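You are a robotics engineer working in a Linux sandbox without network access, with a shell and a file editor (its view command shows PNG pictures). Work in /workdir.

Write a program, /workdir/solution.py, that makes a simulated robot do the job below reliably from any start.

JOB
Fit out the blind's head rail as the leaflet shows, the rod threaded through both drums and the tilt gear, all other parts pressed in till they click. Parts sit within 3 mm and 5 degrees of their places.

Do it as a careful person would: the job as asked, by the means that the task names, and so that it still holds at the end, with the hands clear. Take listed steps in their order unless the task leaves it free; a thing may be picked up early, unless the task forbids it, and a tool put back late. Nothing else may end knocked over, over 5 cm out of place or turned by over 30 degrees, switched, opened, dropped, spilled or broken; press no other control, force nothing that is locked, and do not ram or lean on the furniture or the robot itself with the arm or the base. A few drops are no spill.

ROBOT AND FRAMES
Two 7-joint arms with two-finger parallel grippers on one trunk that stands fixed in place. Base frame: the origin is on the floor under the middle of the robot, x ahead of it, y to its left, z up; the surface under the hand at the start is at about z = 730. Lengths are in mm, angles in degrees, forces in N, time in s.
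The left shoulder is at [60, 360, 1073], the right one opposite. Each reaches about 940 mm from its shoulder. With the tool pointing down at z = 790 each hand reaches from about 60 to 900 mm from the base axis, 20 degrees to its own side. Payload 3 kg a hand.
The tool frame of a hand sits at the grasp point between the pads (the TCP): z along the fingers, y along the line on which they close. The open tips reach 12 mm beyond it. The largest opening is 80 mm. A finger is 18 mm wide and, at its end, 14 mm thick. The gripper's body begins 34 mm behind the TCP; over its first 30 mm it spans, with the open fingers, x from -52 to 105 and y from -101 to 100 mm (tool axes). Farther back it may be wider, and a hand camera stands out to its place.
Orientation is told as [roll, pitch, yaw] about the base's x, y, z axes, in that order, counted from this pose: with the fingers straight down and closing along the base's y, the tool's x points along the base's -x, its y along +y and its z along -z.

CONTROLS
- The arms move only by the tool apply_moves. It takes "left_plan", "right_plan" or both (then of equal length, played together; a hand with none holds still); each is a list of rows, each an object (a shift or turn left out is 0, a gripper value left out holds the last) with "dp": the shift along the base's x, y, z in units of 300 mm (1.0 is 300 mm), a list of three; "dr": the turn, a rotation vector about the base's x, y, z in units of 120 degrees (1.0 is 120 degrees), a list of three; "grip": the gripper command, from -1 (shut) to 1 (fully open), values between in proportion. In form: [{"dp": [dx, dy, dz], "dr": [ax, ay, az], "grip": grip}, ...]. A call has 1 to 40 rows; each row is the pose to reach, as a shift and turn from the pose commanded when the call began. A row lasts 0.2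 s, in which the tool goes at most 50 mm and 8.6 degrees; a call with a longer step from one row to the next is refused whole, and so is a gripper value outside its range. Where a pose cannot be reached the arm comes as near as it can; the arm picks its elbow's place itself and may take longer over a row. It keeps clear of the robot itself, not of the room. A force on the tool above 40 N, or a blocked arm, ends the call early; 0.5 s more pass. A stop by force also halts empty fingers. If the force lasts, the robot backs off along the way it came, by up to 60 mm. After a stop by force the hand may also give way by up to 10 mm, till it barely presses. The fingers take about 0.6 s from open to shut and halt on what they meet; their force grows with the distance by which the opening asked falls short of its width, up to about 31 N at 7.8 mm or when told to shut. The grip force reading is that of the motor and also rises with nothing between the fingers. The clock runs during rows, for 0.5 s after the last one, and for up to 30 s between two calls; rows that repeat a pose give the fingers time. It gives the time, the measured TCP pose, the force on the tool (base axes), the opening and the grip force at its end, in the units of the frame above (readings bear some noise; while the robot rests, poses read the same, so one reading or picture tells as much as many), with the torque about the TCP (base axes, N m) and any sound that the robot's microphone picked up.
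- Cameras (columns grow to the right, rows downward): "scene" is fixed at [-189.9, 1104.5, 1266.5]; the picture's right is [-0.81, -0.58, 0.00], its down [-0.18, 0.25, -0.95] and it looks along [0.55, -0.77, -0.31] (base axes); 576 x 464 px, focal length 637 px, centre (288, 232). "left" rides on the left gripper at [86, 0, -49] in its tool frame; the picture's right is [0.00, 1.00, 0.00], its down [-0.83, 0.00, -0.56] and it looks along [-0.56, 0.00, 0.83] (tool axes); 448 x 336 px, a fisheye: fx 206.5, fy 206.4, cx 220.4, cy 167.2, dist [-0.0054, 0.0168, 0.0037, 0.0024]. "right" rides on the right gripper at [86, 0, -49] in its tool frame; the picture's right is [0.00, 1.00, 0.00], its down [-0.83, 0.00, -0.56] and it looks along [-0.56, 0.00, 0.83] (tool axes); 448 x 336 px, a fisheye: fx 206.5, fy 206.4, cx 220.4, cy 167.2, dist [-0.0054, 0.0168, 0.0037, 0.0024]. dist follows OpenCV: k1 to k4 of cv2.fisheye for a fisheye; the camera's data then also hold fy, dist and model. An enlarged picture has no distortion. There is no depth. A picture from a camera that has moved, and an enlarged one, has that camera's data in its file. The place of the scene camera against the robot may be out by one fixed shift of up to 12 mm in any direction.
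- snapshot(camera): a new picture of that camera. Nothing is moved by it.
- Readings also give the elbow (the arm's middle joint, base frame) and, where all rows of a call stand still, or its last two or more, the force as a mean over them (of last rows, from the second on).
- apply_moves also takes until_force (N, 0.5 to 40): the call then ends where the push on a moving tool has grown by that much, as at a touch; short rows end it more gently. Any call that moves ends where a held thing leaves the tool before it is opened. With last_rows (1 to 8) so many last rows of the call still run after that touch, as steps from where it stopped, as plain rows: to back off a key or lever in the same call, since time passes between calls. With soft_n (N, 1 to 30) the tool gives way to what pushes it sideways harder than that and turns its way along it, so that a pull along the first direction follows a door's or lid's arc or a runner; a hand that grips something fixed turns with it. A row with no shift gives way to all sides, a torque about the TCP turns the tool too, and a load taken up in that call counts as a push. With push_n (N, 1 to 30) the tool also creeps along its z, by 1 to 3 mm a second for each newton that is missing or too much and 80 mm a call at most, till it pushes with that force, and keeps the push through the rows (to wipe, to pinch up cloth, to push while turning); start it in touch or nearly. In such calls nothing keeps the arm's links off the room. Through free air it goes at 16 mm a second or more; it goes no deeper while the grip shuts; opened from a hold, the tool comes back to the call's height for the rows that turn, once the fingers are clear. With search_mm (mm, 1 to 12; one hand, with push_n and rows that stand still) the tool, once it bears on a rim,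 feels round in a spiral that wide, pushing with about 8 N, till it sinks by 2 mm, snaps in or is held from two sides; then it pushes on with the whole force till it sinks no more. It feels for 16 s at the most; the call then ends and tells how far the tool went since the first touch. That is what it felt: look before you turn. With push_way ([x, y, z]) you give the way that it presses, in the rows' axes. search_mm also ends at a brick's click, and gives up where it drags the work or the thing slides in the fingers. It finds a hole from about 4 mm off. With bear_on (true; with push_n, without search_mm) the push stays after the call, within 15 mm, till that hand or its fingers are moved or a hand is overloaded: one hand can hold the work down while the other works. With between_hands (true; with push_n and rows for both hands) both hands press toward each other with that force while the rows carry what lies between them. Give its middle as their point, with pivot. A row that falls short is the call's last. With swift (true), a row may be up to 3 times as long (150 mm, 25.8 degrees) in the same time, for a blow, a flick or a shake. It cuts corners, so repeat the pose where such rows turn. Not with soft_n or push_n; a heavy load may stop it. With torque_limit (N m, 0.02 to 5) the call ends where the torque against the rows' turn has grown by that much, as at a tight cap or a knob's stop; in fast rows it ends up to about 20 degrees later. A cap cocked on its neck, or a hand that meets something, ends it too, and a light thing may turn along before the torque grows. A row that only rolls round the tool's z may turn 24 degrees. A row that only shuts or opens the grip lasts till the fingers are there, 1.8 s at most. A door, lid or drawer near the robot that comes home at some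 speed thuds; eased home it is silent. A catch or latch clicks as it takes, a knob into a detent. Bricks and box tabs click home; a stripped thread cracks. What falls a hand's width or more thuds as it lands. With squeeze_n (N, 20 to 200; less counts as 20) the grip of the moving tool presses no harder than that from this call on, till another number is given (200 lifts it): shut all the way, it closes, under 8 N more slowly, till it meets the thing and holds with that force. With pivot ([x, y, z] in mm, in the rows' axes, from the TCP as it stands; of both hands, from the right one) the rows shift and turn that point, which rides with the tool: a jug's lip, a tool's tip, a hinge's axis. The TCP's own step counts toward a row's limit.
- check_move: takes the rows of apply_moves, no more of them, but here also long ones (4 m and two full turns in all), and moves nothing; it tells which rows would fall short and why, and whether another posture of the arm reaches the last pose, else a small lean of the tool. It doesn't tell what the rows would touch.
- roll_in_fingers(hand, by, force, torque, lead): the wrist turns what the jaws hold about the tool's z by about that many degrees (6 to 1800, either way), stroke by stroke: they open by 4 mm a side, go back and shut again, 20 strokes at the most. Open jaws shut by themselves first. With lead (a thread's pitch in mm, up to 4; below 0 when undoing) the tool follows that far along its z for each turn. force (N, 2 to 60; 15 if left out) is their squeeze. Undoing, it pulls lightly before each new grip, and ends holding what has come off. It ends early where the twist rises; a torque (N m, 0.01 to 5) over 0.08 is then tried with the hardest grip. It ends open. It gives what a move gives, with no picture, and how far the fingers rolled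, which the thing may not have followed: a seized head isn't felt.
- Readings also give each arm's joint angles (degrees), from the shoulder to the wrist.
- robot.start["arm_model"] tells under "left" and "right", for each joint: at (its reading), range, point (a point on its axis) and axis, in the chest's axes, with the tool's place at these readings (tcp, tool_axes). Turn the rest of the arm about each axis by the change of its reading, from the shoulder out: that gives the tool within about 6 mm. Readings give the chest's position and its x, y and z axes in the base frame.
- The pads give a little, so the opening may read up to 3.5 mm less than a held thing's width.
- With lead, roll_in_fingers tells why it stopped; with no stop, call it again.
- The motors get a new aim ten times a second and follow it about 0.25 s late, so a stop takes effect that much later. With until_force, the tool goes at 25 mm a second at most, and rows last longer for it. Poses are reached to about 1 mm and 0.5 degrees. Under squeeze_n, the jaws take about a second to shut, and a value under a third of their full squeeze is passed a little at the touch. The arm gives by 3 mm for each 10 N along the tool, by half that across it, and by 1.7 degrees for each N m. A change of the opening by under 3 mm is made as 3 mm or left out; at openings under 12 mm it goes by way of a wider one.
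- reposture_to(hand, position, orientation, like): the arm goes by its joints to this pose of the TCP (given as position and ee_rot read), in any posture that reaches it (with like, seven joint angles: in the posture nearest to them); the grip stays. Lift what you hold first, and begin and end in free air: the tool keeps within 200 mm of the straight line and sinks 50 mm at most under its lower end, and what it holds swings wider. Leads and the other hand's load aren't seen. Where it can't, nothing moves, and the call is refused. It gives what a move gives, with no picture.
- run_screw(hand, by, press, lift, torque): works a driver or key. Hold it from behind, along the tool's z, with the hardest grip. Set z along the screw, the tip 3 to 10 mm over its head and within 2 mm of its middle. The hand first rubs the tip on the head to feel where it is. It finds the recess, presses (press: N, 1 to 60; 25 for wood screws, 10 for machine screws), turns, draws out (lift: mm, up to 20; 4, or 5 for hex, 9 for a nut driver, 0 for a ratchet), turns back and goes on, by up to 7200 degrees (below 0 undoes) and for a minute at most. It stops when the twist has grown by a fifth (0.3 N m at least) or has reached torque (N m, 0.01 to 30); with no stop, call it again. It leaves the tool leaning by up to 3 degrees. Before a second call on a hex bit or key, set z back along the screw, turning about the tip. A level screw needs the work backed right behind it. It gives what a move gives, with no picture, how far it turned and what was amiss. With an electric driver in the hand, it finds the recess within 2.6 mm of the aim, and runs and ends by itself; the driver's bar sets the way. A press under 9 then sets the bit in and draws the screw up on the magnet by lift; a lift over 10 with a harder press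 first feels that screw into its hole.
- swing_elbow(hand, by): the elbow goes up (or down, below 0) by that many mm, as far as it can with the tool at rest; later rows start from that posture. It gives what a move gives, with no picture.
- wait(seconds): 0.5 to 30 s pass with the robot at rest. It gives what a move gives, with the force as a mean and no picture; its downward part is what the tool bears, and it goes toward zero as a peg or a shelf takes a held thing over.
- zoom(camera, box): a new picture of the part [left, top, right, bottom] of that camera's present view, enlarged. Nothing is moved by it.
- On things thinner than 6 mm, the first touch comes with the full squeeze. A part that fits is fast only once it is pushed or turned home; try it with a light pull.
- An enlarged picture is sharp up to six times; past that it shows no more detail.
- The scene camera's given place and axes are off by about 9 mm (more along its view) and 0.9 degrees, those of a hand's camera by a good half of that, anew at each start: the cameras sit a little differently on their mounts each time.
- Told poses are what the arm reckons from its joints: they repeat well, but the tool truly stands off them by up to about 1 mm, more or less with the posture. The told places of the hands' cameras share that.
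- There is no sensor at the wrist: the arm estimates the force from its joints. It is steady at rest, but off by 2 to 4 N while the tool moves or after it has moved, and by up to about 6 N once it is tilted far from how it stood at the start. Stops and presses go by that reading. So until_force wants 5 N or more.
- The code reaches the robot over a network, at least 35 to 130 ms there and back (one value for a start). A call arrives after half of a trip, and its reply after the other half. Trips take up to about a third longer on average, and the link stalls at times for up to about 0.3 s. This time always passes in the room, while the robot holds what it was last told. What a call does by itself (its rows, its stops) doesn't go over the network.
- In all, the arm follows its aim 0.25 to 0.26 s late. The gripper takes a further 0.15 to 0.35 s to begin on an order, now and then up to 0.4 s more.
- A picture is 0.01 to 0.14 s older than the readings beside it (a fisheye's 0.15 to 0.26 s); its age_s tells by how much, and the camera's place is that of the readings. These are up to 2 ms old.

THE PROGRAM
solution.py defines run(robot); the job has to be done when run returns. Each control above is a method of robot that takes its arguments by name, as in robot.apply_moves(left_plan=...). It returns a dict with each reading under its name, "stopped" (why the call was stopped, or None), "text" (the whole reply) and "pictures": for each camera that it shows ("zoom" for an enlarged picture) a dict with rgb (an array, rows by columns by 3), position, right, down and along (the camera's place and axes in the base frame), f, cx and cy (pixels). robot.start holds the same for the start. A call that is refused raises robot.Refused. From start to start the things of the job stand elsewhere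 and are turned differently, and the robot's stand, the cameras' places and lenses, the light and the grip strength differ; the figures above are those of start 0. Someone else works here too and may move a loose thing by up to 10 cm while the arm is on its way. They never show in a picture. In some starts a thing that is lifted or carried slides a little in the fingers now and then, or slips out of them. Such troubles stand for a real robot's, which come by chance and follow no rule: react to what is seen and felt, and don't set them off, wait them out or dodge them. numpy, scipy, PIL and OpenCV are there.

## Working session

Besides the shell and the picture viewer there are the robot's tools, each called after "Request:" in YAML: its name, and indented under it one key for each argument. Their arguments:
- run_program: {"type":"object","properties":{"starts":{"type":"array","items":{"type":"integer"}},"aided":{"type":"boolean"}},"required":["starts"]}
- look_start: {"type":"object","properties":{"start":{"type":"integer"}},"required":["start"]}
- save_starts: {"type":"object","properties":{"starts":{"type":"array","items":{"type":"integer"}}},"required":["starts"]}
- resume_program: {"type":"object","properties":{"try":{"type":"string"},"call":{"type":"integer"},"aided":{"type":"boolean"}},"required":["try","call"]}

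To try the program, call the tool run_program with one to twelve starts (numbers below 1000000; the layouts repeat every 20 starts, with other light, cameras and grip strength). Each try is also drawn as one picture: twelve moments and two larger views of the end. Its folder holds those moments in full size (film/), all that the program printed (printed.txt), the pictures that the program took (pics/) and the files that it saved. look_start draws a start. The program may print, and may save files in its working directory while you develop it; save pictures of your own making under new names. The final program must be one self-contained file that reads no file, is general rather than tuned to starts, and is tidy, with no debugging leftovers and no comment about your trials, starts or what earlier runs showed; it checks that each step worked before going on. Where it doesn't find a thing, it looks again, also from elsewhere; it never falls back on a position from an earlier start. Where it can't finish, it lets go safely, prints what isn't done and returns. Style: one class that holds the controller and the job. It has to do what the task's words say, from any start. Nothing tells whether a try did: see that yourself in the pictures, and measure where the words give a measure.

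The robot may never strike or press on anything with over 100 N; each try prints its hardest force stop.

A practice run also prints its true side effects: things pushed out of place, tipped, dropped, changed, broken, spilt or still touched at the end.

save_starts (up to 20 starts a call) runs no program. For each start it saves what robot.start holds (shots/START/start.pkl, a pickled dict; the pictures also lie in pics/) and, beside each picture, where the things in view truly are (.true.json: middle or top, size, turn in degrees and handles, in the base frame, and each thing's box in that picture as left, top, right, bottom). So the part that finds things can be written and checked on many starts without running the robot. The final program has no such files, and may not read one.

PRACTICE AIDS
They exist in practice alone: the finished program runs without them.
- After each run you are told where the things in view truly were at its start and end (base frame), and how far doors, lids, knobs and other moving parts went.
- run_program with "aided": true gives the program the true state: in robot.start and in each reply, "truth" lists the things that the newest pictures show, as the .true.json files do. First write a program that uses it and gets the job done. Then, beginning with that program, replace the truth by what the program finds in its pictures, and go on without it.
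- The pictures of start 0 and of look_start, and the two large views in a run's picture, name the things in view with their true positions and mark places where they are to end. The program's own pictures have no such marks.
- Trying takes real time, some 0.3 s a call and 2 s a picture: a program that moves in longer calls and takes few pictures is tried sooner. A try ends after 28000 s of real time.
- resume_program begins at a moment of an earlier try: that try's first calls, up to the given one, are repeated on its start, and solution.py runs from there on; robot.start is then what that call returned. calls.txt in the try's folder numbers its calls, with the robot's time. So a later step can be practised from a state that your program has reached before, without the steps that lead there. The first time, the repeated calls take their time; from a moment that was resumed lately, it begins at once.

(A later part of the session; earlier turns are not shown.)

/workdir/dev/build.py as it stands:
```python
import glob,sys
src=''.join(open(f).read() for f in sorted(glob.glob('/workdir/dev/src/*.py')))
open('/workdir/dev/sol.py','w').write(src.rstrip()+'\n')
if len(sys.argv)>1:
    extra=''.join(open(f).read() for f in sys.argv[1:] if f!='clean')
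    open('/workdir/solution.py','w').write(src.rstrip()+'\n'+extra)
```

```bash
cd /workdir && cat dev/src/60_steps.py
```

```text
    def register(self, view, point):
        """Moves a view's camera so that the rail and the parts in it show where they belong; gives that move."""
        things = [self.rail, *self.fitted]
        centre = shifted(self.rail.pose, point - self.rail.pose[:3, 3])
        others = [*view.blinds, *self.loose, *([self.load()] if self.held else [])]

        def moved(numbers):
            return centre @ pose(numbers[:3], numbers[3:]) @ inverse(centre)

        sightings = [(thing.shape, view, lambda n, place=thing.pose: moved(n) @ place,
                      others + [other for other in things if other is not thing]) for thing in things]
        move = inverse(moved(fit_edges(sightings, (1.5, 1.5, 0.6, 0.15, 0.15, 0.25), (3, 2, 1.5, 1, 1))))
        view.eye = move @ view.eye
        view.blinds = [make_thing(thing.shape, move @ thing.pose) for thing in view.blinds]
        return move

    # ---- taking and letting go

    def load(self):
        """The held part where it is now."""
        return make_thing(self.held.part.shape, self.tool(self.held.hand) @ self.held.pose, self.held.part.name)

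    def choose(self, ways):
        """The first of these transfers that an arm makes with ease, a later one after mishaps; None if there is none."""
        rated = []
        for way in itertools.islice(ways, 30):
            rated.insert(0, (min(most_leeway(way.hand, path_of(way), self.obstacles()), EASY), way))
            if sum(ease == EASY for ease, _ in rated) >= max(self.mishaps, 1):
                break
        ease, way = max(rated, key=lambda pair: pair[0], default=(0, None))
        return way if ease > 0.1 else None

    def confirm(self, hand, part):
        """Looks from close by whether the part still lies where it was found, and corrects its pose."""
        view, others = self.zoom(hand, middle_of(part), 60), self.around(part)
        places = [part.pose] + search(part.shape, [part.pose], shift_grid(14, 1), [view], others, part.name, cell=1.0)
        place, score = best_fit(part.shape, places, [view], (1.5,) * 3 + (2,) * 3, others)
        if score < max(0.64 - 0.08 * self.mishaps, 0.45):
            self.forget(part)
            raise RuntimeError('it is no longer where it was found')
        part.pose = settle(part.name, place, [view], others)

    def close_on(self, hand, part, grip):
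        """Shuts the fingers; tells whether they then hold the part."""
        self.set_opening(hand, 0)
        if max(grip.width - 6, 3) < self.opening(hand) < grip.width + 2.5:
            self.forget(part)
            self.held = SimpleNamespace(hand=hand, part=part, pose=inverse(grip.pose), width=grip.width)
        return self.held is not None

    def grasp(self, hand, part, grip, opening):
        """Lowers a hand that waits over the part and closes it on it."""
        take = part.pose @ grip.pose
        self.follow({hand: [take @ pose((0, 0, -APPROACH)), take]}, until_force=GUARD)
        if length(self.tool(hand)[:3, 3] - take[:3, 3]) > 2.5 or not self.close_on(hand, part, grip):
            self.forget(part)
            self.withdraw(hand, opening)
            raise RuntimeError('the fingers did not get hold of it')

    def pick(self, way):
        hand, part = way.hand, way.part
        over, *onward = path_of(way)
        self.travel(hand, over, onward, opening=way.opening)
        self.confirm(hand, part)
        if room_for(hand, part.pose @ way.grip.pose, way.opening, self.around()) < 0.5:
            raise RuntimeError('there is no room to take it')
        self.grasp(hand, part, way.grip, way.opening)
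        self.move(hand, raised(self.tool(hand), self.held))

    def carry_over(self, goal):
        """Takes the held part to straight over the goal."""
        put = goal @ inverse(self.held.pose)
        self.travel(self.held.hand, raised(put, self.held), [put])

    def withdraw(self, hand, opening):
        """Opens a hand and draws it back along its fingers."""
        self.set_opening(hand, opening)
        self.held = None
        back = self.tool(hand) @ pose((0, 0, -APPROACH))
        self.move(hand, back, raised(back), step=25)

    def look_in_hand(self, against=None):
        """Measures how the part sits in the fingers; against a point of the rail, if one is given."""
        hand, name, shape = self.held.hand, self.held.part.name, self.held.part.shape
        view = self.zoom(hand, middle_of(self.load()), 55 if against is None else 75)
        place = self.load().pose if against is None else self.register(view, against) @ self.load().pose
        closing = np.arange(3) == np.abs(self.held.pose[1, :3]).argmax()
        firm = (*np.where(closing, 0.6, 1.0), *np.where(closing, 0.5, 0.2))
        slack = (*np.where(closing, 0.6, 4.0), *np.where(closing, 5.0, 0.3))
        fit, score = best_fit(shape, [place], [view], firm, reaches=(4, 3, 2, 1))
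        places = [place]
        if score < SURE:
            turned = [place @ pose(shape.middle, closing * angle) @ pose(-shape.middle) for angle in range(-40, 41, 4)]
            turned = [shifted(one, depth * view.eye[:3, 2]) for one in turned for depth in (-8, 0, 8)]
            shifts = np.outer(np.arange(-18, 18.5), np.cross(view.eye[:3, 2], view.tool[:3, 1]))
            places += search(shape, turned, shifts, [view], view.blinds, name, cell=1.0)
        slid, better = best_fit(shape, places, [view], slack, reaches=(4, 3, 2, 1))
        if better > score + 0.05:
            fit, score = slid, better
        if score < 0.45:
            raise RuntimeError('it does not show between the fingers')
        self.held.pose = inverse(self.tool(hand)) @ (rolled_upright(shape, fit) if name in ROUND and closing[1] else fit)

    def put_down(self, goal, look=True):
        """Lays the held part down in that pose."""
        hand, part = self.held.hand, self.held.part
        self.carry_over(goal)
        if look:
            self.look_in_hand()
        put = goal @ inverse(self.held.pose)
        self.move(hand, raised(put, self.held))
        self.follow({hand: [shifted(put, (0, 0, 4))]}, until_force=GUARD)
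        if not self.readings['stopped']:
            self.follow({hand: [shifted(put, (0, 0, -1.5))]}, step=2, until_force=GUARD)
        part.pose = goal
        self.loose.append(part)
        self.withdraw(hand, self.held.width + RELEASE + 3)

    def rearrange(self, part, near):
        """Moves a part to a free spot, standing if that can be done in one go; tells whether it could."""
        others = self.around(part)
        spots = free_spots(self.board, others, near)
        for turn in better_turns(part):
            way = self.choose(transfers(part, turning_grips(part, turn), stands_on(part.shape, turn, spots), others))
            if way:
                self.pick(way)
                self.put_down(way.goal)
                return True
        return False

    def free_hand(self):
        """Lets go of what is still held after a mishap: back where it came from, a threaded rod where it is."""
        hand, load = self.held.hand, self.load()
        self.set_opening(hand, 0)
        if load.name == 'rod' and self.is_threaded(load):
            self.loose.append(load)
            self.withdraw(hand, 15)
        elif self.opening(hand) > 3:
            self.put_down(self.held.part.pose, look=False)
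        else:
            self.lost = load
            self.withdraw(hand, 0)

    # ---- fitting parts

    def place_in_rail(self, kind, y):
        lift = {'drum': ROD_HEIGHT - SHAPES['drum'].middle[2], 'rod': ROD_HEIGHT}.get(kind, 0)
        return self.rail.pose @ pose((0, y, FLOOR + lift))

    def press(self, hand, force=PRESS):
        """Presses straight down, slowly, till the hand bears that force."""
        borne = max(self.readings[f'{hand}_wrist_force'][2], 0)
        self.follow({hand: [shifted(self.tool(hand), (0, 0, -18))]}, step=1.0, until_force=max(force - borne, GUARD))

    def seat(self, goal):
        """Presses the held part into its place and lets go; once inside it isn't pulled back, which would lift the rail."""
        hand, part, width = self.held.hand, self.held.part, self.held.width
        for _ in range(3):
            self.carry_over(goal)
            self.look_in_hand(against=goal[:3, 3])
            put = goal @ inverse(self.held.pose)
            if room_for(hand, put, width + RELEASE, self.around()) < -1:
                raise RuntimeError('it has slid too far in the fingers')
            self.trim(hand, shifted(put, (0, 0, OVER_RAIL_Z - goal[2, 3])))
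            self.follow({hand: [shifted(put, (0, 0, 4))]}, until_force=GUARD)
            if self.opening(hand) < width - 6:
                raise RuntimeError('it has slipped out of the fingers')
            if self.load().pose[2, 3] < IN_RAIL_Z:
                break
        else:
            raise RuntimeError('it does not go into the rail')
        self.press(hand)
        self.withdraw(hand, width + RELEASE)

    def misfit(self, hand, part):
        """How far a part is seen from its place in the rail: 1 is the most that may pass."""
        view = self.zoom(hand, middle_of(part), 75)
        self.register(view, middle_of(part))
        others = self.around(part)
        places = [shifted(part.pose, (0, 0, rise)) for rise in (0, 4, 8)]
        place, score = best_fit(part.shape, places, [view], (0.5, 0.5, 3, 2, 2 * (part.name not in ROUND), 1), others, (3, 2, 1, 1))
        if score < 0.45 or colour_share(part.name, place, [view], others) < 0.2:
            return np.inf
        return max(length(carry(place, part.shape.middle) - middle_of(part)) / 2.5,
                   length(turn_of(inverse(part.pose) @ place)) / 4)

    def push_home(self, hand, part, force=PRESS):
        """Presses on a part in the rail with the shut fingertips."""
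        top = FLOOR if part.name == 'cradle' else part.shape.high[2]
        tools = [part.pose @ pose((0, 0, top + 15), (0, 0, yaw)) @ DOWN for yaw in (0, 90, 180, 270)]
        tool = min(tools, key=lambda one: effort(hand, one) - 2 * min(room_for(hand, one, 0, self.around()), 2))
        self.travel(hand, raised(tool), [tool], opening=0)
        self.follow({hand: [tool]}, until_force=GUARD)
        self.press(hand, force)
        self.withdraw(hand, 0)

    def loose_part(self, kind):
        """The loose part of that kind that lies farthest to the left, where the rail is filled first."""
        if kind in self.missing():
            self.survey(kind)
        parts = [thing for thing in self.loose if thing.name == kind]
        if not parts:
            raise RuntimeError('it is not in sight')
        return max(parts, key=lambda part: part.pose[1, 3])

    def fit(self, kind, y):
        """Fits a part, first standing it up or clearing the way to it if need be."""
        goal = self.place_in_rail(kind, y)
        for _ in range(5):
            part = self.loose_part(kind)
            goals = [(goal, 0), (goal @ pose(turn=(0, 0, 180)), 0)]
            way = self.choose(transfers(part, seating_grips(kind), goals, self.around(part)))
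            if way:
                break
            nearest = sorted(self.loose, key=lambda thing: length(middle_of(thing) - middle_of(part)))[:3]
            if not any(self.rearrange(thing, goal[:3, 3]) for thing in nearest if thing.name != 'rod'):
                raise RuntimeError('it lies where no hand can take it')
        else:
            raise RuntimeError('it could not be stood up')
        self.pick(way)
        clicks = self.clicks
        self.seat(way.goal)
        part = make_thing(part.shape, way.goal, kind)
        misfit = self.misfit(way.hand, part)
        for force in (PRESS + 1, PRESS + 4):
            if self.clicks == clicks and (misfit > 1 or kind != 'drum'):
                self.push_home(way.hand, part, force)
                misfit = self.misfit(way.hand, part)
        if self.clicks == clicks and misfit > 1:
            self.lost = part
            raise RuntimeError('it is not home')
        if self.clicks == clicks and kind != 'drum':
            print(f'{NAMES[kind]}: it sits in its place, but no click was heard')
        self.fitted.append(part)

    # ---- threading the rod

    def tip_of(self, rod):
        """The rod's leading end: off the line of the drums in x and z, and along the rail in y."""
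        return carry(inverse(self.place_in_rail('rod', 0)) @ rod.pose, (0, ROD_HALF, 0))

    def is_threaded(self, rod):
        """Whether the rod runs into the first drum."""
        x, y, z = carry(inverse(rod.pose) @ self.place_in_rail('rod', DRUM_MOUTHS[0]), (0, 0, 0))
        return np.hypot(x, z) < 6 and abs(y) < ROD_HALF - 2

    def measure_rod(self, rod, y):
        """Corrects the loose rod's pose from the side and from over that y of it, where the right hand then waits."""
        others, spot = self.around(rod), carry(rod.pose, (0, y, 0))
        self.look_at('right', carry(rod.pose, (0, -70, 0)), 200, heading(rod.pose[:, 0]), 58)
        side, rear = self.zoom('right', spot, 110), self.zoom('right', carry(rod.pose, (0, -ROD_HALF, 0)), 70)
        take = rod.pose @ rod_grip(y).pose
        self.travel('right', raised(take @ pose((0, 0, -APPROACH))), [take], opening=30)
        views = [side, rear, self.zoom('right', carry(rod.pose, (0, y - 40, 0)), 110)]
        moves = box(range(-12, 13, 3), (0,), range(-21, 40, 3))
        turns = [pose(turn=(pitch, 0, yaw)) for pitch in np.arange(-9, 10, 1.5) for yaw in (-3, -1.5, 0, 1.5, 3)]
        place = rod_on_colour([rod.pose @ pose(move) @ turn for move in moves for turn in turns], views)
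        place = refine(rod.shape, place, views, (4, 0, 4, 2, 0, 2), others, (5, 3, 2, 1), slack=0.4)
        if agreement(rod.shape, place, views, others) < 0.45:
            self.forget(rod)
            raise RuntimeError('it is no longer where it was found')
        rod.pose = place @ pose((0, rod_end(rear, place, -1), 0))

    def take_rod(self):
        """Grips the rod with the right hand: a little behind its middle, or farther back once it is in both drums."""
        rod = self.loose_part('rod')
        if rod.pose[:3, 1] @ self.rail.pose[:3, 1] < 0:
            rod.pose = rod.pose @ pose(turn=(0, 0, 180))
        y = LAST_GRIP_Y if self.is_threaded(rod) and self.tip_of(rod)[1] > DRUM_MOUTHS[1] + 15 else FIRST_GRIP_Y
        self.measure_rod(rod, y)
        options = [(rod.pose @ pose(turn=(0, roll, 0)), rod_grip(y, ROD_GRIP_HEIGHT + lift), opening)
                   for lift in (0, 1.5, 3) for roll in (0, 15, 30, -15, -30) for opening in (24, 15)]
        rooms = [min(room_for('right', place @ grip.pose, opening, self.around(rod)), 1.5) for place, grip, opening in options]
        if max(rooms) < 0:
            raise RuntimeError('there is no room to take it')
        rod.pose, grip, opening = options[int(np.argmax(rooms))]
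        self.move('right', raised(rod.pose @ grip.pose @ pose((0, 0, -APPROACH))), opening=opening)
        self.grasp('right', rod, grip, opening)

    def rod_tool(self, tip, rise=0.0):
        """The right hand's pose that holds the rod on the line of the drums, its leading end at that y of the rail."""
        return shifted(self.place_in_rail('rod', tip - ROD_HALF), (0, 0, rise)) @ inverse(self.held.pose)

    def carry_rod(self, tip, rise=0.0, swing=(0, 0, 0), force=GUARD):
        """Moves the held rod gently, swung a little about the fingers if asked; tells whether it got there."""
        arrived = self.follow({'right': [self.rod_tool(tip, rise) @ pose(turn=swing)]}, step=3 if force > GUARD else 5, until_force=force)
        if self.opening('right') < 3:
            raise RuntimeError('it has slipped out of the fingers')
        return arrived

    def feed_rod(self, mouth):
        """Feeds the rod's end into a funnel, feeling round where it catches; tells whether it went in."""
        force = FEED if mouth == GEAR_MOUTH else GUARD
        for more, (pitch, yaw) in enumerate(((0, 0), (0, 0), (0, 0.4), (0, -0.4), (0.5, 0), (-0.5, 0), (0, 0.8), (0, -0.8))):
            self.carry_rod(mouth - 10, swing=(0, pitch, yaw))
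            self.trim('right', self.rod_tool(mouth - 10) @ pose(turn=(0, pitch, yaw)))
            if self.carry_rod(mouth + 27, swing=(0, pitch, yaw), force=force + more):
                return True
        self.carry_rod(mouth - 20)
        return False

    def watch_rod(self, tip):
        """Puts the left camera where it sees that y of the rail from the side, well away from the right arm."""
        place = self.place_in_rail('rod', tip)
        beyond, before = (viewing(carry(place, (x, 150, 205)), 0, heading(place[:, 0]), dip) for x, dip in ((150, 95), (-150, 80)))
        self.glide('left', beyond if most_leeway('left', [beyond], self.obstacles()) > EASY else before, opening=80)

    def sight_rod(self):
        """Measures the held rod against the rail, from behind and from the side."""
        rod, tool = self.load(), self.tool('right')
        points = {'right': carry(tool, (-25, 0, 20)), 'left': carry(rod.pose, (0, ROD_HALF - 30, 0))}
        views = [self.zoom(hand, point, 85) for hand, point in points.items()]
        moves = [self.register(view, point) for view, point in zip(views, points.values())]
        places = [moves[0] @ tool @ pose(turn=(0, pivot, 0)) @ self.held.pose for pivot in np.arange(-15, 15.1, 0.25)]
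        place = rod_on_colour(places, views[1:])
        place = place @ pose((0, rod_end(views[1], place, 1), 0))
        place = refine(rod.shape, place, views, (1, 2, 1, 1, 0, 1), self.around(), (4, 3, 2, 1, 1), slack=0.2)
        if min(agreement(rod.shape, place, [view], self.around()) for view in views) < 0.35:
            raise RuntimeError('it does not show where it is held')
        self.held.pose = inverse(tool) @ place

    def enter(self, mouth):
        """Aims the rod's end at a funnel by sight and feeds it in."""
        self.watch_rod(mouth - 20)
        for _ in range(2):
            for _ in range(3):
                self.carry_rod(mouth - 20)
                self.sight_rod()
                if length(self.tip_of(self.load())[::2]) < 1.5:
                    break
            if self.feed_rod(mouth):
                return
        raise RuntimeError('its end does not go in')

    def regrip_rod(self):
        """Slides the fingers back along the threaded rod and grips it there."""
        rod, grip = self.load(), rod_grip(LAST_GRIP_Y)
        rod.pose = self.place_in_rail('rod', self.tip_of(rod)[1] - ROD_HALF)
        self.set_opening('right', 15)
        self.held = None
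        self.loose.append(rod)
        if not self.follow({'right': [rod.pose @ grip.pose]}, until_force=GUARD) or not self.close_on('right', rod, grip):
            self.withdraw('right', 15)
            raise RuntimeError('the fingers did not get hold of it again')

    def threaded_tip(self, expected):
        """Where along the rail the threaded rod's leading end is, by where the right camera sees its rear end."""
        place = self.place_in_rail('rod', expected - ROD_HALF)
        rear = carry(place, (0, 15 - ROD_HALF, 0))
        view = self.zoom('right', rear, 70)
        self.register(view, rear)
        return expected + rod_end(view, place, -1)

    def push_rod_home(self):
        """Pushes the rod on through the gear to its place and lets go of it."""
        if self.tip_of(self.load())[1] < GEAR_MOUTH + 20 and not self.feed_rod(GEAR_MOUTH):
            self.enter(GEAR_MOUTH)
        self.carry_rod(ROD_HALF - 6, force=FEED)
        for _ in range(4):
            expected = self.tip_of(self.load())[1]
            tip = self.threaded_tip(expected)
            self.held.pose = self.held.pose @ pose((0, tip - expected, 0))
            if abs(tip - ROD_HALF) < 1:
                break
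            self.carry_rod(ROD_HALF, force=FEED)
        self.withdraw('right', 15)

    def thread_rod(self):
        """Feeds the rod in from the lock's end, through both drums and the gear, in two strokes."""
        self.take_rod()
        if not self.is_threaded(self.load()):
            strokes = [self.rod_tool(DRUM_MOUTHS[0] - 20), self.rod_tool(DRUM_MOUTHS[1] + 30)]
            self.glide('right', shifted(strokes[0], (0, 0, 45)), strokes)
            self.watch_rod(DRUM_MOUTHS[0] - 20)
            self.sight_rod()
            self.carry_rod(DRUM_MOUTHS[0] - 20, rise=30)
            self.enter(DRUM_MOUTHS[0])
        if self.tip_of(self.load())[1] < DRUM_MOUTHS[1] + 15:
            self.enter(DRUM_MOUTHS[1])
            self.park('left')
            self.regrip_rod()
        self.push_rod_home()
        self.look_at('right', self.place_in_rail('rod', -ROD_HALF)[:3, 3], 190, heading(self.rail.pose[:, 0]), 68)
        off = self.threaded_tip(ROD_HALF) - ROD_HALF
        rod = make_thing(SHAPES['rod'], self.place_in_rail('rod', off), 'rod')
        if abs(off) > 2.2:
            self.loose.append(rod)
            raise RuntimeError('it is not home')
        self.fitted.append(rod)

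    # ---- the job

    def do_step(self, kind, y):
        """Does one step of the leaflet, starting it over after a mishap."""
        for self.mishaps in range(7):
            try:
                if self.held:
                    self.free_hand()
                return self.thread_rod() if kind == 'rod' else self.fit(kind, y)
            except RuntimeError as trouble:
                print(f'{NAMES[kind]}: {trouble}')
        raise RuntimeError(f'the {NAMES[kind]} could not be fitted')

    def inspect(self):
        """Looks over the fitted rail and presses home what stands proud; gives the parts that stay out of place."""
        faults = []
        for hand in HANDS:
            for part in self.fitted:
                if (carry(inverse(self.rail.pose), middle_of(part))[1] > 50) == (hand == 'left'):
                    self.look_at(hand, carry(self.rail.pose, (0, 110 * SIDE[hand], 20)), 230, heading(self.rail.pose[:, 0]), 70)
                    misfit = self.misfit(hand, part)
                    if 1 < misfit < np.inf and part.name not in ROUND:
                        self.push_home(hand, part)
                        misfit = self.misfit(hand, part)
                    if misfit > 1:
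                        faults.append(part.name)
        return faults

    def clear_hands(self):
        """Lets go of anything still held, on the board if nothing better works, and parks both hands."""
        if self.held:
            with contextlib.suppress(RuntimeError, self.robot.Refused):
                self.free_hand()
        with contextlib.suppress(RuntimeError, self.robot.Refused):
            if self.held:
                hand = self.held.hand
                self.follow({hand: [shifted(self.tool(hand), (0, 0, -150))]}, until_force=GUARD)
                self.withdraw(hand, self.held.width + RELEASE)
            for hand in HANDS if self.board else ():
                self.park(hand)

    def work(self):
        faults = []
        try:
            self.prepare()
            while self.steps:
                self.do_step(*self.steps[0])
                self.steps.pop(0)
            faults = self.inspect()
        except (RuntimeError, self.robot.Refused) as trouble:
            print(f'Stopped: {trouble}')
        self.clear_hands()
        undone = [NAMES[kind] for kind in faults + [kind for kind, _ in self.steps]]
        print('Not done: ' + ', '.join(undone) if undone else 'The head rail is fitted out.')


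def run(robot):
    RailFitter(robot).work()
```

```bash
cd /workdir && python3 dev/build.py dev/rec.py dev/run_job.py && wc -l solution.py && cat dev/rec.py dev/run_job.py dev/sm.py && nproc
```

```text
1931 solution.py


# ---- development recorder
import pickle as _pk, time as _tm
_LIMIT = 1000
class _Rec:
    def __init__(s, robot):
        s._r = robot; s.start = robot.start; s.Refused = robot.Refused; s.log = []; s.f = open('log.txt', 'w'); s.t0 = _tm.time()
        s._keep('start', {}, robot.start); s.truth = {}; s.t = 0
    def _keep(s, name, kw, o):
        o = dict(o); P = {}
        for k, p in (o.get('pictures') or {}).items():
            p = dict(p); p['rgb'] = cv2.imencode('.png', np.asarray(p['rgb'], np.uint8))[1]; P[k] = p
        o['pictures'] = P
        s.log.append((name, kw, o))
    def say(s, *a):
        s.f.write(f'[{len(s.log) - 1}] ' + ' '.join(map(str, a)) + '\n'); s.f.flush()
    def __getattr__(s, name):
        def call(**kw):
            if s.t > _LIMIT: raise TimeoutError('practice time is over')
            try: o = getattr(s._r, name)(**kw)
            except s.Refused as e:
                s.log.append((name, kw, dict(refused=str(e)))); s.say('REFUSED', name, str(e)[:300]); raise
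            s._keep(name, kw, o)
            if name == 'reposture_to': s.say('  reposture', kw['hand'], o[kw['hand'] + '_joint angles'], o['stopped'])
            if name in ('apply_moves', 'wait'):
                s.t = o['t']
                ex = [l for l in o['text'].split('\n') if l.startswith('heard') or 'out of reach' in l]
                for h in ('left', 'right'):
                    if h + '_plan' in kw:
                        op = {k: v for k, v in kw.items() if not k.endswith('_plan')}
                        s.say(f"  t{o['t']} {h[0].upper()} n{len(kw[h + '_plan'])} p{o[h + '_position']} r{o[h + '_ee_rot']} F{o[h + '_wrist_force']} o{o[h + '_opening']}", op or '', ex or '', (o['stopped'] or '').replace('the force on the tool', 'force')[:110])
            elif name == 'check_move': s.say('  check', o['text'][:400].replace('\n', ' | '))
            return o
        return call
    def dump(s):
        _pk.dump(s.log, open('calls.pkl', 'wb')); s.say('real', round(_tm.time() - s.t0), 'sim', s.t)
def _fmt(x):
    if isinstance(x, np.ndarray) and x.shape == (4, 4): return f'<{x[:3, 3].round(1).tolist()} {turn_of(x).round(1).tolist()}>'
    if isinstance(x, np.ndarray): return str(x.round(2).tolist()) if x.size < 12 else '[..]'
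    if isinstance(x, (float, np.floating)): return f'{x:.2f}'
    if isinstance(x, (list, tuple)): return '(' + ', '.join(_fmt(i) for i in x) + ')' if len(x) < 8 else '(..)'
    if isinstance(x, SimpleNamespace):
        if hasattr(x, 'rgb'): return 'view'
        if hasattr(x, 'planes'): return next(k for k, v in SHAPES.items() if v is x)
        return '{' + ' '.join(f'{k}={_fmt(v)}' for k, v in vars(x).items() if k not in ('views', 'shape', 'part', 'goal')) + '}'
    if isinstance(x, dict): return '{..}'
    return str(x)
def _trace(rec, holder, names, nargs=2):
    for n in names:
        f = holder.get(n) if isinstance(holder, dict) else getattr(holder, n, None)
        if f is None: continue
        def w(*a, _f=f, _n=n, **k):
            t = _tm.process_time()
            try: r = _f(*a, **k)
            except RuntimeError as e:
                rec.say(_n, 'RAISED', e); raise
            rec.say(_n, *[_fmt(x) for x in a[:nargs]], '->', _fmt(r), f'{_tm.process_time() - t:.1f}s')
            return r
        if isinstance(holder, dict): holder[n] = w
        else: setattr(holder, n, w)
def _state(job):
    th = lambda L: [(t.name, t.pose) for t in L]
    lens = {h: {k: v for k, v in vars(w).items() if k in ('eye', 'tool', 'lens', 'centre', 'focal')} for h, w in job.lenses.items()}
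    return dict(mounts=job.mounts, casts=job.casts, things=[(t.name, t.pose, 0) for t in job.fixtures], loose=th(job.loose), fitted=th(job.fitted), steps=list(job.steps), lenses=lens)
def _restore(job, st):
    mk = lambda L: [make_thing(SHAPES[t[0]], np.array(t[1]), t[0]) for t in L]
    job.mounts, job.casts, job.steps = st['mounts'], st['casts'], st['steps']
    job.fixtures, job.loose, job.fitted = mk(st['things']), mk(st['loose']), mk(st['fitted'])
    job.board, job.rail, job.rests, job.table = job.fixtures[:4]
    job.lenses = {h: SimpleNamespace(rgb=np.zeros((336, 448, 3), np.uint8), **w) for h, w in st['lenses'].items()}
    job.prepare = lambda: None
    if st.get('readings'): job.readings = st['readings']
def run(robot):
    import builtins, traceback
    rec = _Rec(robot); job = RailFitter(rec); states = {}
    if '_RESUME' in globals(): _restore(job, _pk.loads(_RESUME))
    def say(*a): builtins.print(*a); rec.say('PRINT', *a)
    globals()['print'] = say
    _trace(rec, globals(), ['identify'], 2); _trace(rec, globals(), ['likely_spots', 'best_fit', 'rod_end', 'leaflet_from', 'rod_from'], 0)
    _trace(rec, job, ['calibrate', 'register', 'misfit', 'choose', 'confirm', 'push_home', 'rearrange', 'free_hand', 'take_rod', 'inspect', 'threaded_tip'], 0)
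    look = job.look_in_hand
    def look2(**k):
        before = job.held.pose; look(**k); rec.say('in hand', job.held.part.name, 'moved by', _fmt(pose(-job.held.part.shape.middle) @ inverse(before) @ job.held.pose @ pose(job.held.part.shape.middle)))
    job.look_in_hand = look2
    sight = job.sight_rod
    def sight2():
        sight(); rec.say('sight_rod tip', _fmt(job.tip_of(job.load())), 'held', _fmt(inverse(job.held.pose)))
    job.sight_rod = sight2
    survey = job.survey
    def survey2(kinds):
        survey(kinds)
        for t in job.loose: rec.say('FOUND', t.name, _fmt(middle_of(t)), _fmt(turn_of(t.pose)), _fmt(getattr(t, 'score', 0)))
    job.survey = survey2
    step = job.do_step
    def step2(kind, y):
        states[len(rec.log) - 1] = _pk.loads(_pk.dumps({**_state(job), 'readings': {k: v for k, v in job.readings.items() if k not in ('pictures', 'truth')}}))
        rec.say('STEP', kind, y)
        if globals().get('_STOP') == kind: raise RuntimeError('practice ends here')
        return step(kind, y)
    job.do_step = step2
    try: _BODY(job, rec) if "_BODY" in globals() else job.work()
    except Exception as e: rec.say(traceback.format_exc()); builtins.print('CRASH', repr(e)[:200])
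    finally:
        _pk.dump({**_state(job), 'states': states}, open('state.pkl', 'wb')); rec.dump()
"""Compact summary of dev runs."""
import sys,glob,re
for pat in sys.argv[1:]:
  for d in sorted(glob.glob(f'/workdir/runs/{pat}*')):
    T=open(d+'/log.txt').read().split('\n'); out=[]
    for l in T:
        n=l.split(']')[0][1:]
        if 'STEP' in l: out.append(f' |{n} '+l.split()[2][:2])
        elif 'heard' in l: out.append('*' if 'snap' in l and 'thud' not in l else ' '+re.search(r'heard[^\]]*',l).group(0)+'@'+n)
        if 'passed its limit' in l: out.append(f' LIMIT@{n}')
        if 'out of reach' in l and 'check' not in l: out.append(f' oor@{n}')
        if 'rearrange -> True' in l: out.append(' MOVE')
        if 'push_home' in l: out.append(' PUSH')
        if 'REFUSED' in l: out.append(f' REFUSED@{n}')
        if 'reposture ' in l: out.append('u')
        if 'PRINT' in l and 'fitted out' not in l: out.append(f' !{n}:'+l.split('PRINT')[1][:60])
        m=re.search(r'misfit -> (\S+)',l)
        if m and float(m.group(1))>0.6: out.append(f' mf{m.group(1)}@{n}')
        m=re.search(r'threaded_tip -> (\S+)',l)
        if m: out.append(f' {float(m.group(1)):.1f}')
        if 'uf' in l or "'until_force': 12" in l:
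            if 'stopped' in l: out.append(f' g{n}')
        if l.split(' ')[1:2]==['real']: out.append(' '+l.split('] ')[1])
    print(d.split('/')[-1],''.join(out))
2
```

Request:
run_program:
  starts: [43,44,46,49,50,51]

```text
start 43: the program ran to its end; ended at 479 s after 258 calls; force stops 0; side effects: none; picture: runs/018_start43/film.png
truly, at the start (base frame, mm): tape drum middle [498.0, -118.0, 766.0], turned -90.0 degrees; tape drum middle [498.0, -203.0, 766.0], turned -90.0 degrees; tilt rod middle [591.0, 17.0, 769.0], turned -90.0 degrees; cord lock middle [425.0, -189.0, 756.0], turned 62.0 degrees; end plug middle [580.0, 357.0, 773.0], turned -90.0 degrees; drum cradle middle [603.0, 433.0, 764.0], turned 49.0 degrees; end plug middle [580.0, -323.0, 773.0], turned -90.0 degrees; drum cradle middle [522.0, 153.0, 769.0], turned -56.0 degrees; tilt gear middle [683.0, 269.0, 755.0], turned -110.0 degrees; centre brace middle [498.0, 37.0, 773.0], turned -90.0 degrees; head rail middle [390.0, 147.0, 768.0], turned -90.0 degrees; teal work board middle [470.0, 17.0, 751.0], turned -90.0 degrees
truly, at the end (base frame, mm): tape drum middle [390.0, 244.0, 773.0], turned -90.0 degrees; tape drum middle [389.0, 54.0, 773.0], turned -90.0 degrees; tilt rod middle [389.0, 148.0, 773.0], turned -90.0 degrees; cord lock middle [389.0, -27.0, 759.0], turned 90.0 degrees; end plug middle [390.0, 367.0, 776.0], turned -90.0 degrees; drum cradle middle [390.0, 243.0, 773.0], turned 90.0 degrees; end plug middle [389.0, -71.0, 776.0], turned -90.0 degrees; drum cradle middle [389.0, 53.0, 773.0], turned -90.0 degrees; tilt gear middle [390.0, 328.0, 776.0], turned -90.0 degrees; centre brace middle [390.0, 148.0, 776.0], turned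 -90.0 degrees
The head rail is fitted out.

start 44: the program ran to its end; ended at 530 s after 273 calls; force stops 0; side effects: none; picture: runs/018_start44/film.png
truly, at the start (base frame, mm): tape drum middle [498.0, -218.0, 766.0], turned -90.0 degrees; tape drum middle [498.0, -303.0, 766.0], turned -90.0 degrees; tilt rod middle [591.0, -83.0, 769.0], turned -90.0 degrees; cord lock middle [398.0, -295.0, 756.0], turned 122.0 degrees; end plug middle [580.0, 257.0, 773.0], turned -90.0 degrees; drum cradle middle [485.0, 46.0, 769.0], turned 55.0 degrees; end plug middle [580.0, -423.0, 773.0], turned -90.0 degrees; drum cradle middle [490.0, 209.0, 769.0], turned 66.0 degrees; tilt gear middle [677.0, -55.0, 747.0], turned -138.0 degrees; centre brace middle [498.0, -63.0, 773.0], turned -90.0 degrees; head rail middle [390.0, 47.0, 768.0], turned -90.0 degrees; teal work board middle [470.0, -83.0, 751.0], turned -90.0 degrees; leaflet middle [827.0, -12.0, 863.0], turned -72.0 degrees
truly, at the end (base frame, mm): tape drum middle [390.0, 144.0, 773.0], turned 90.0 degrees; tape drum middle [391.0, -46.0, 773.0], turned -90.0 degrees; tilt rod middle [391.0, 48.0, 773.0], turned -90.0 degrees; cord lock middle [391.0, -127.0, 759.0], turned 90.0 degrees; end plug middle [390.0, 266.0, 776.0], turned -90.0 degrees; drum cradle middle [391.0, -47.0, 773.0], turned 90.0 degrees; end plug middle [391.0, -171.0, 776.0], turned -90.0 degrees; drum cradle middle [390.0, 143.0, 773.0], turned 90.0 degrees; tilt gear middle [390.0, 228.0, 776.0], turned -90.0 degrees; centre brace middle [391.0, 48.0, 776.0], turned -90.0 degrees
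The head rail is fitted out.

start 46: the program ran to its end; ended at 710 s after 415 calls; force stops 1, the hardest at 40 N; side effects: none; picture: runs/018_start46/film.png
truly, at the start (base frame, mm): tape drum middle [448.0, -168.0, 766.0], turned -90.0 degrees; tape drum middle [448.0, -253.0, 766.0], turned -90.0 degrees; tilt rod middle [541.0, -33.0, 769.0], turned -90.0 degrees; cord lock middle [412.0, -77.0, 756.0], turned 111.0 degrees; end plug middle [530.0, 307.0, 773.0], turned -90.0 degrees; drum cradle middle [575.0, 391.0, 760.0], turned -180.0 degrees; end plug middle [530.0, -373.0, 773.0], turned -90.0 degrees; drum cradle middle [455.0, 99.0, 769.0], turned -109.0 degrees; tilt gear middle [625.0, 269.0, 755.0], turned 146.0 degrees; centre brace middle [448.0, -13.0, 773.0], turned -90.0 degrees; leaflet middle [754.0, -120.0, 863.0], turned -93.0 degrees; head rail middle [340.0, 97.0, 768.0], turned -90.0 degrees; teal work board middle [420.0, -33.0, 751.0], turned -90.0 degrees
truly, at the end (base frame, mm): tape drum middle [339.0, 194.0, 773.0], turned 90.0 degrees; tape drum middle [339.0, 4.0, 773.0], turned -90.0 degrees; tilt rod middle [339.0, 99.0, 773.0], turned -90.0 degrees; cord lock middle [339.0, -77.0, 759.0], turned 90.0 degrees; end plug middle [339.0, 317.0, 776.0], turned 89.0 degrees; drum cradle middle [339.0, 193.0, 773.0], turned -90.0 degrees; end plug middle [339.0, -121.0, 776.0], turned -90.0 degrees; drum cradle middle [339.0, 3.0, 773.0], turned -90.0 degrees; tilt gear middle [339.0, 278.0, 776.0], turned -90.0 degrees; centre brace middle [339.0, 98.0, 776.0], turned -90.0 degrees
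tilt rod: the right hand was stopped: stopped in row 2 (right hand): the force on the tool passed its limit at 40 N (the readings are from after the stop); the commanded pose is now the measured one
tilt rod: it does not show where it is held
The head rail is fitted out.

start 49: the program ran to its end; ended at 142 s after 55 calls; force stops 0; side effects: none; picture: runs/018_start49/film.png
truly, at the start (base frame, mm): tape drum middle [448.0, -168.0, 766.0], turned -90.0 degrees; tape drum middle [448.0, -253.0, 766.0], turned -90.0 degrees; tilt rod middle [541.0, -33.0, 769.0], turned -90.0 degrees; cord lock middle [441.0, -380.0, 756.0], turned 107.0 degrees; end plug middle [530.0, 307.0, 773.0], turned -90.0 degrees; drum cradle middle [521.0, 403.0, 758.0], turned -63.0 degrees; end plug middle [530.0, -373.0, 773.0], turned -90.0 degrees; drum cradle middle [433.0, 178.0, 769.0], turned -131.0 degrees; tilt gear middle [607.0, 237.0, 755.0], turned -70.0 degrees; centre brace middle [448.0, -13.0, 773.0], turned -90.0 degrees; leaflet middle [764.0, -18.0, 863.0], turned -93.0 degrees; head rail middle [340.0, 97.0, 768.0], turned -90.0 degrees; teal work board middle [420.0, -33.0, 751.0], turned -90.0 degrees
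truly, at the end (base frame, mm): tape drum middle [448.0, -168.0, 766.0], turned -90.0 degrees; tape drum middle [448.0, -253.0, 766.0], turned -90.0 degrees; tilt rod middle [541.0, -33.0, 769.0], turned -90.0 degrees; cord lock middle [441.0, -380.0, 756.0], turned 107.0 degrees; end plug middle [530.0, 307.0, 773.0], turned -90.0 degrees; drum cradle middle [521.0, 403.0, 758.0], turned -63.0 degrees; end plug middle [530.0, -373.0, 773.0], turned -90.0 degrees; drum cradle middle [433.0, 178.0, 769.0], turned -131.0 degrees; tilt gear middle [607.0, 237.0, 755.0], turned -70.0 degrees; centre brace middle [448.0, -13.0, 773.0], turned -90.0 degrees
cord lock: the left hand was stopped: out of reach
cord lock: the left hand was stopped: out of reach
cord lock: the left hand was stopped: out of reach
cord lock: the left hand was stopped: out of reach
cord lock: the left hand was stopped: out of reach
cord lock: the left hand was stopped: out of reach
cord lock: the left hand was stopped: out of reach
Stopped: the cord lock could not be fitted
Not done: cord lock, tilt gear, end plug, drum cradle, drum cradle, tape drum, tape drum, tilt rod, centre brace, end plug

start 50: the program ran to its end; ended at 494 s after 262 calls; force stops 0; side effects: none; picture: runs/018_start50/film.png
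truly, at the start (base frame, mm): tape drum middle [598.0, -218.0, 766.0], turned -90.0 degrees; tape drum middle [598.0, -303.0, 766.0], turned -90.0 degrees; tilt rod middle [691.0, -83.0, 769.0], turned -90.0 degrees; cord lock middle [584.0, -113.0, 756.0], turned 12.0 degrees; end plug middle [680.0, 257.0, 773.0], turned -90.0 degrees; drum cradle middle [756.0, 325.0, 759.0], turned -10.0 degrees; end plug middle [680.0, -423.0, 773.0], turned -90.0 degrees; drum cradle middle [622.0, 178.0, 769.0], turned 49.0 degrees; tilt gear middle [757.0, 135.0, 755.0], turned -171.0 degrees; centre brace middle [598.0, -63.0, 773.0], turned -90.0 degrees; teal work board middle [570.0, -83.0, 751.0], turned -90.0 degrees; head rail middle [490.0, 47.0, 768.0], turned -90.0 degrees; leaflet middle [921.0, -141.0, 863.0], turned -101.0 degrees
truly, at the end (base frame, mm): tape drum middle [490.0, 144.0, 773.0], turned -90.0 degrees; tape drum middle [490.0, -46.0, 773.0], turned -90.0 degrees; tilt rod middle [490.0, 49.0, 773.0], turned -90.0 degrees; cord lock middle [490.0, -127.0, 759.0], turned -90.0 degrees; end plug middle [490.0, 266.0, 776.0], turned -90.0 degrees; drum cradle middle [490.0, 143.0, 773.0], turned 90.0 degrees; end plug middle [490.0, -171.0, 776.0], turned -89.0 degrees; drum cradle middle [490.0, -47.0, 773.0], turned 90.0 degrees; tilt gear middle [490.0, 228.0, 776.0], turned -90.0 degrees; centre brace middle [490.0, 48.0, 776.0], turned -90.0 degrees
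The head rail is fitted out.

start 51: the program ran to its end; ended at 457 s after 269 calls; force stops 0; side effects: none; picture: runs/018_start51/film.png
truly, at the start (base frame, mm): tape drum middle [498.0, -68.0, 766.0], turned -90.0 degrees; tape drum middle [498.0, -153.0, 766.0], turned -90.0 degrees; tilt rod middle [591.0, 67.0, 769.0], turned -90.0 degrees; cord lock middle [504.0, 27.0, 756.0], turned -84.0 degrees; end plug middle [580.0, 407.0, 773.0], turned -90.0 degrees; drum cradle middle [491.0, 422.0, 769.0], turned 8.0 degrees; end plug middle [580.0, -273.0, 773.0], turned -90.0 degrees; drum cradle middle [489.0, 200.0, 769.0], turned 50.0 degrees; tilt gear middle [672.0, 381.0, 755.0], turned 37.0 degrees; centre brace middle [498.0, 87.0, 773.0], turned -90.0 degrees; head rail middle [390.0, 197.0, 768.0], turned -90.0 degrees; leaflet middle [804.0, 1.0, 863.0], turned -94.0 degrees; teal work board middle [470.0, 67.0, 751.0], turned -90.0 degrees
truly, at the end (base frame, mm): tape drum middle [390.0, 292.0, 773.0], turned -90.0 degrees; tape drum middle [390.0, 101.0, 773.0], turned -90.0 degrees; tilt rod middle [390.0, 196.0, 773.0], turned -90.0 degrees; cord lock middle [390.0, 21.0, 759.0], turned -90.0 degrees; end plug middle [390.0, 415.0, 776.0], turned -90.0 degrees; drum cradle middle [390.0, 291.0, 773.0], turned 90.0 degrees; end plug middle [390.0, -23.0, 776.0], turned -90.0 degrees; drum cradle middle [390.0, 101.0, 773.0], turned 90.0 degrees; tilt gear middle [390.0, 376.0, 776.0], turned 90.0 degrees; centre brace middle [390.0, 196.0, 776.0], turned -90.0 degrees
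tilt gear: it is no longer where it was found
The head rail is fitted out.
```

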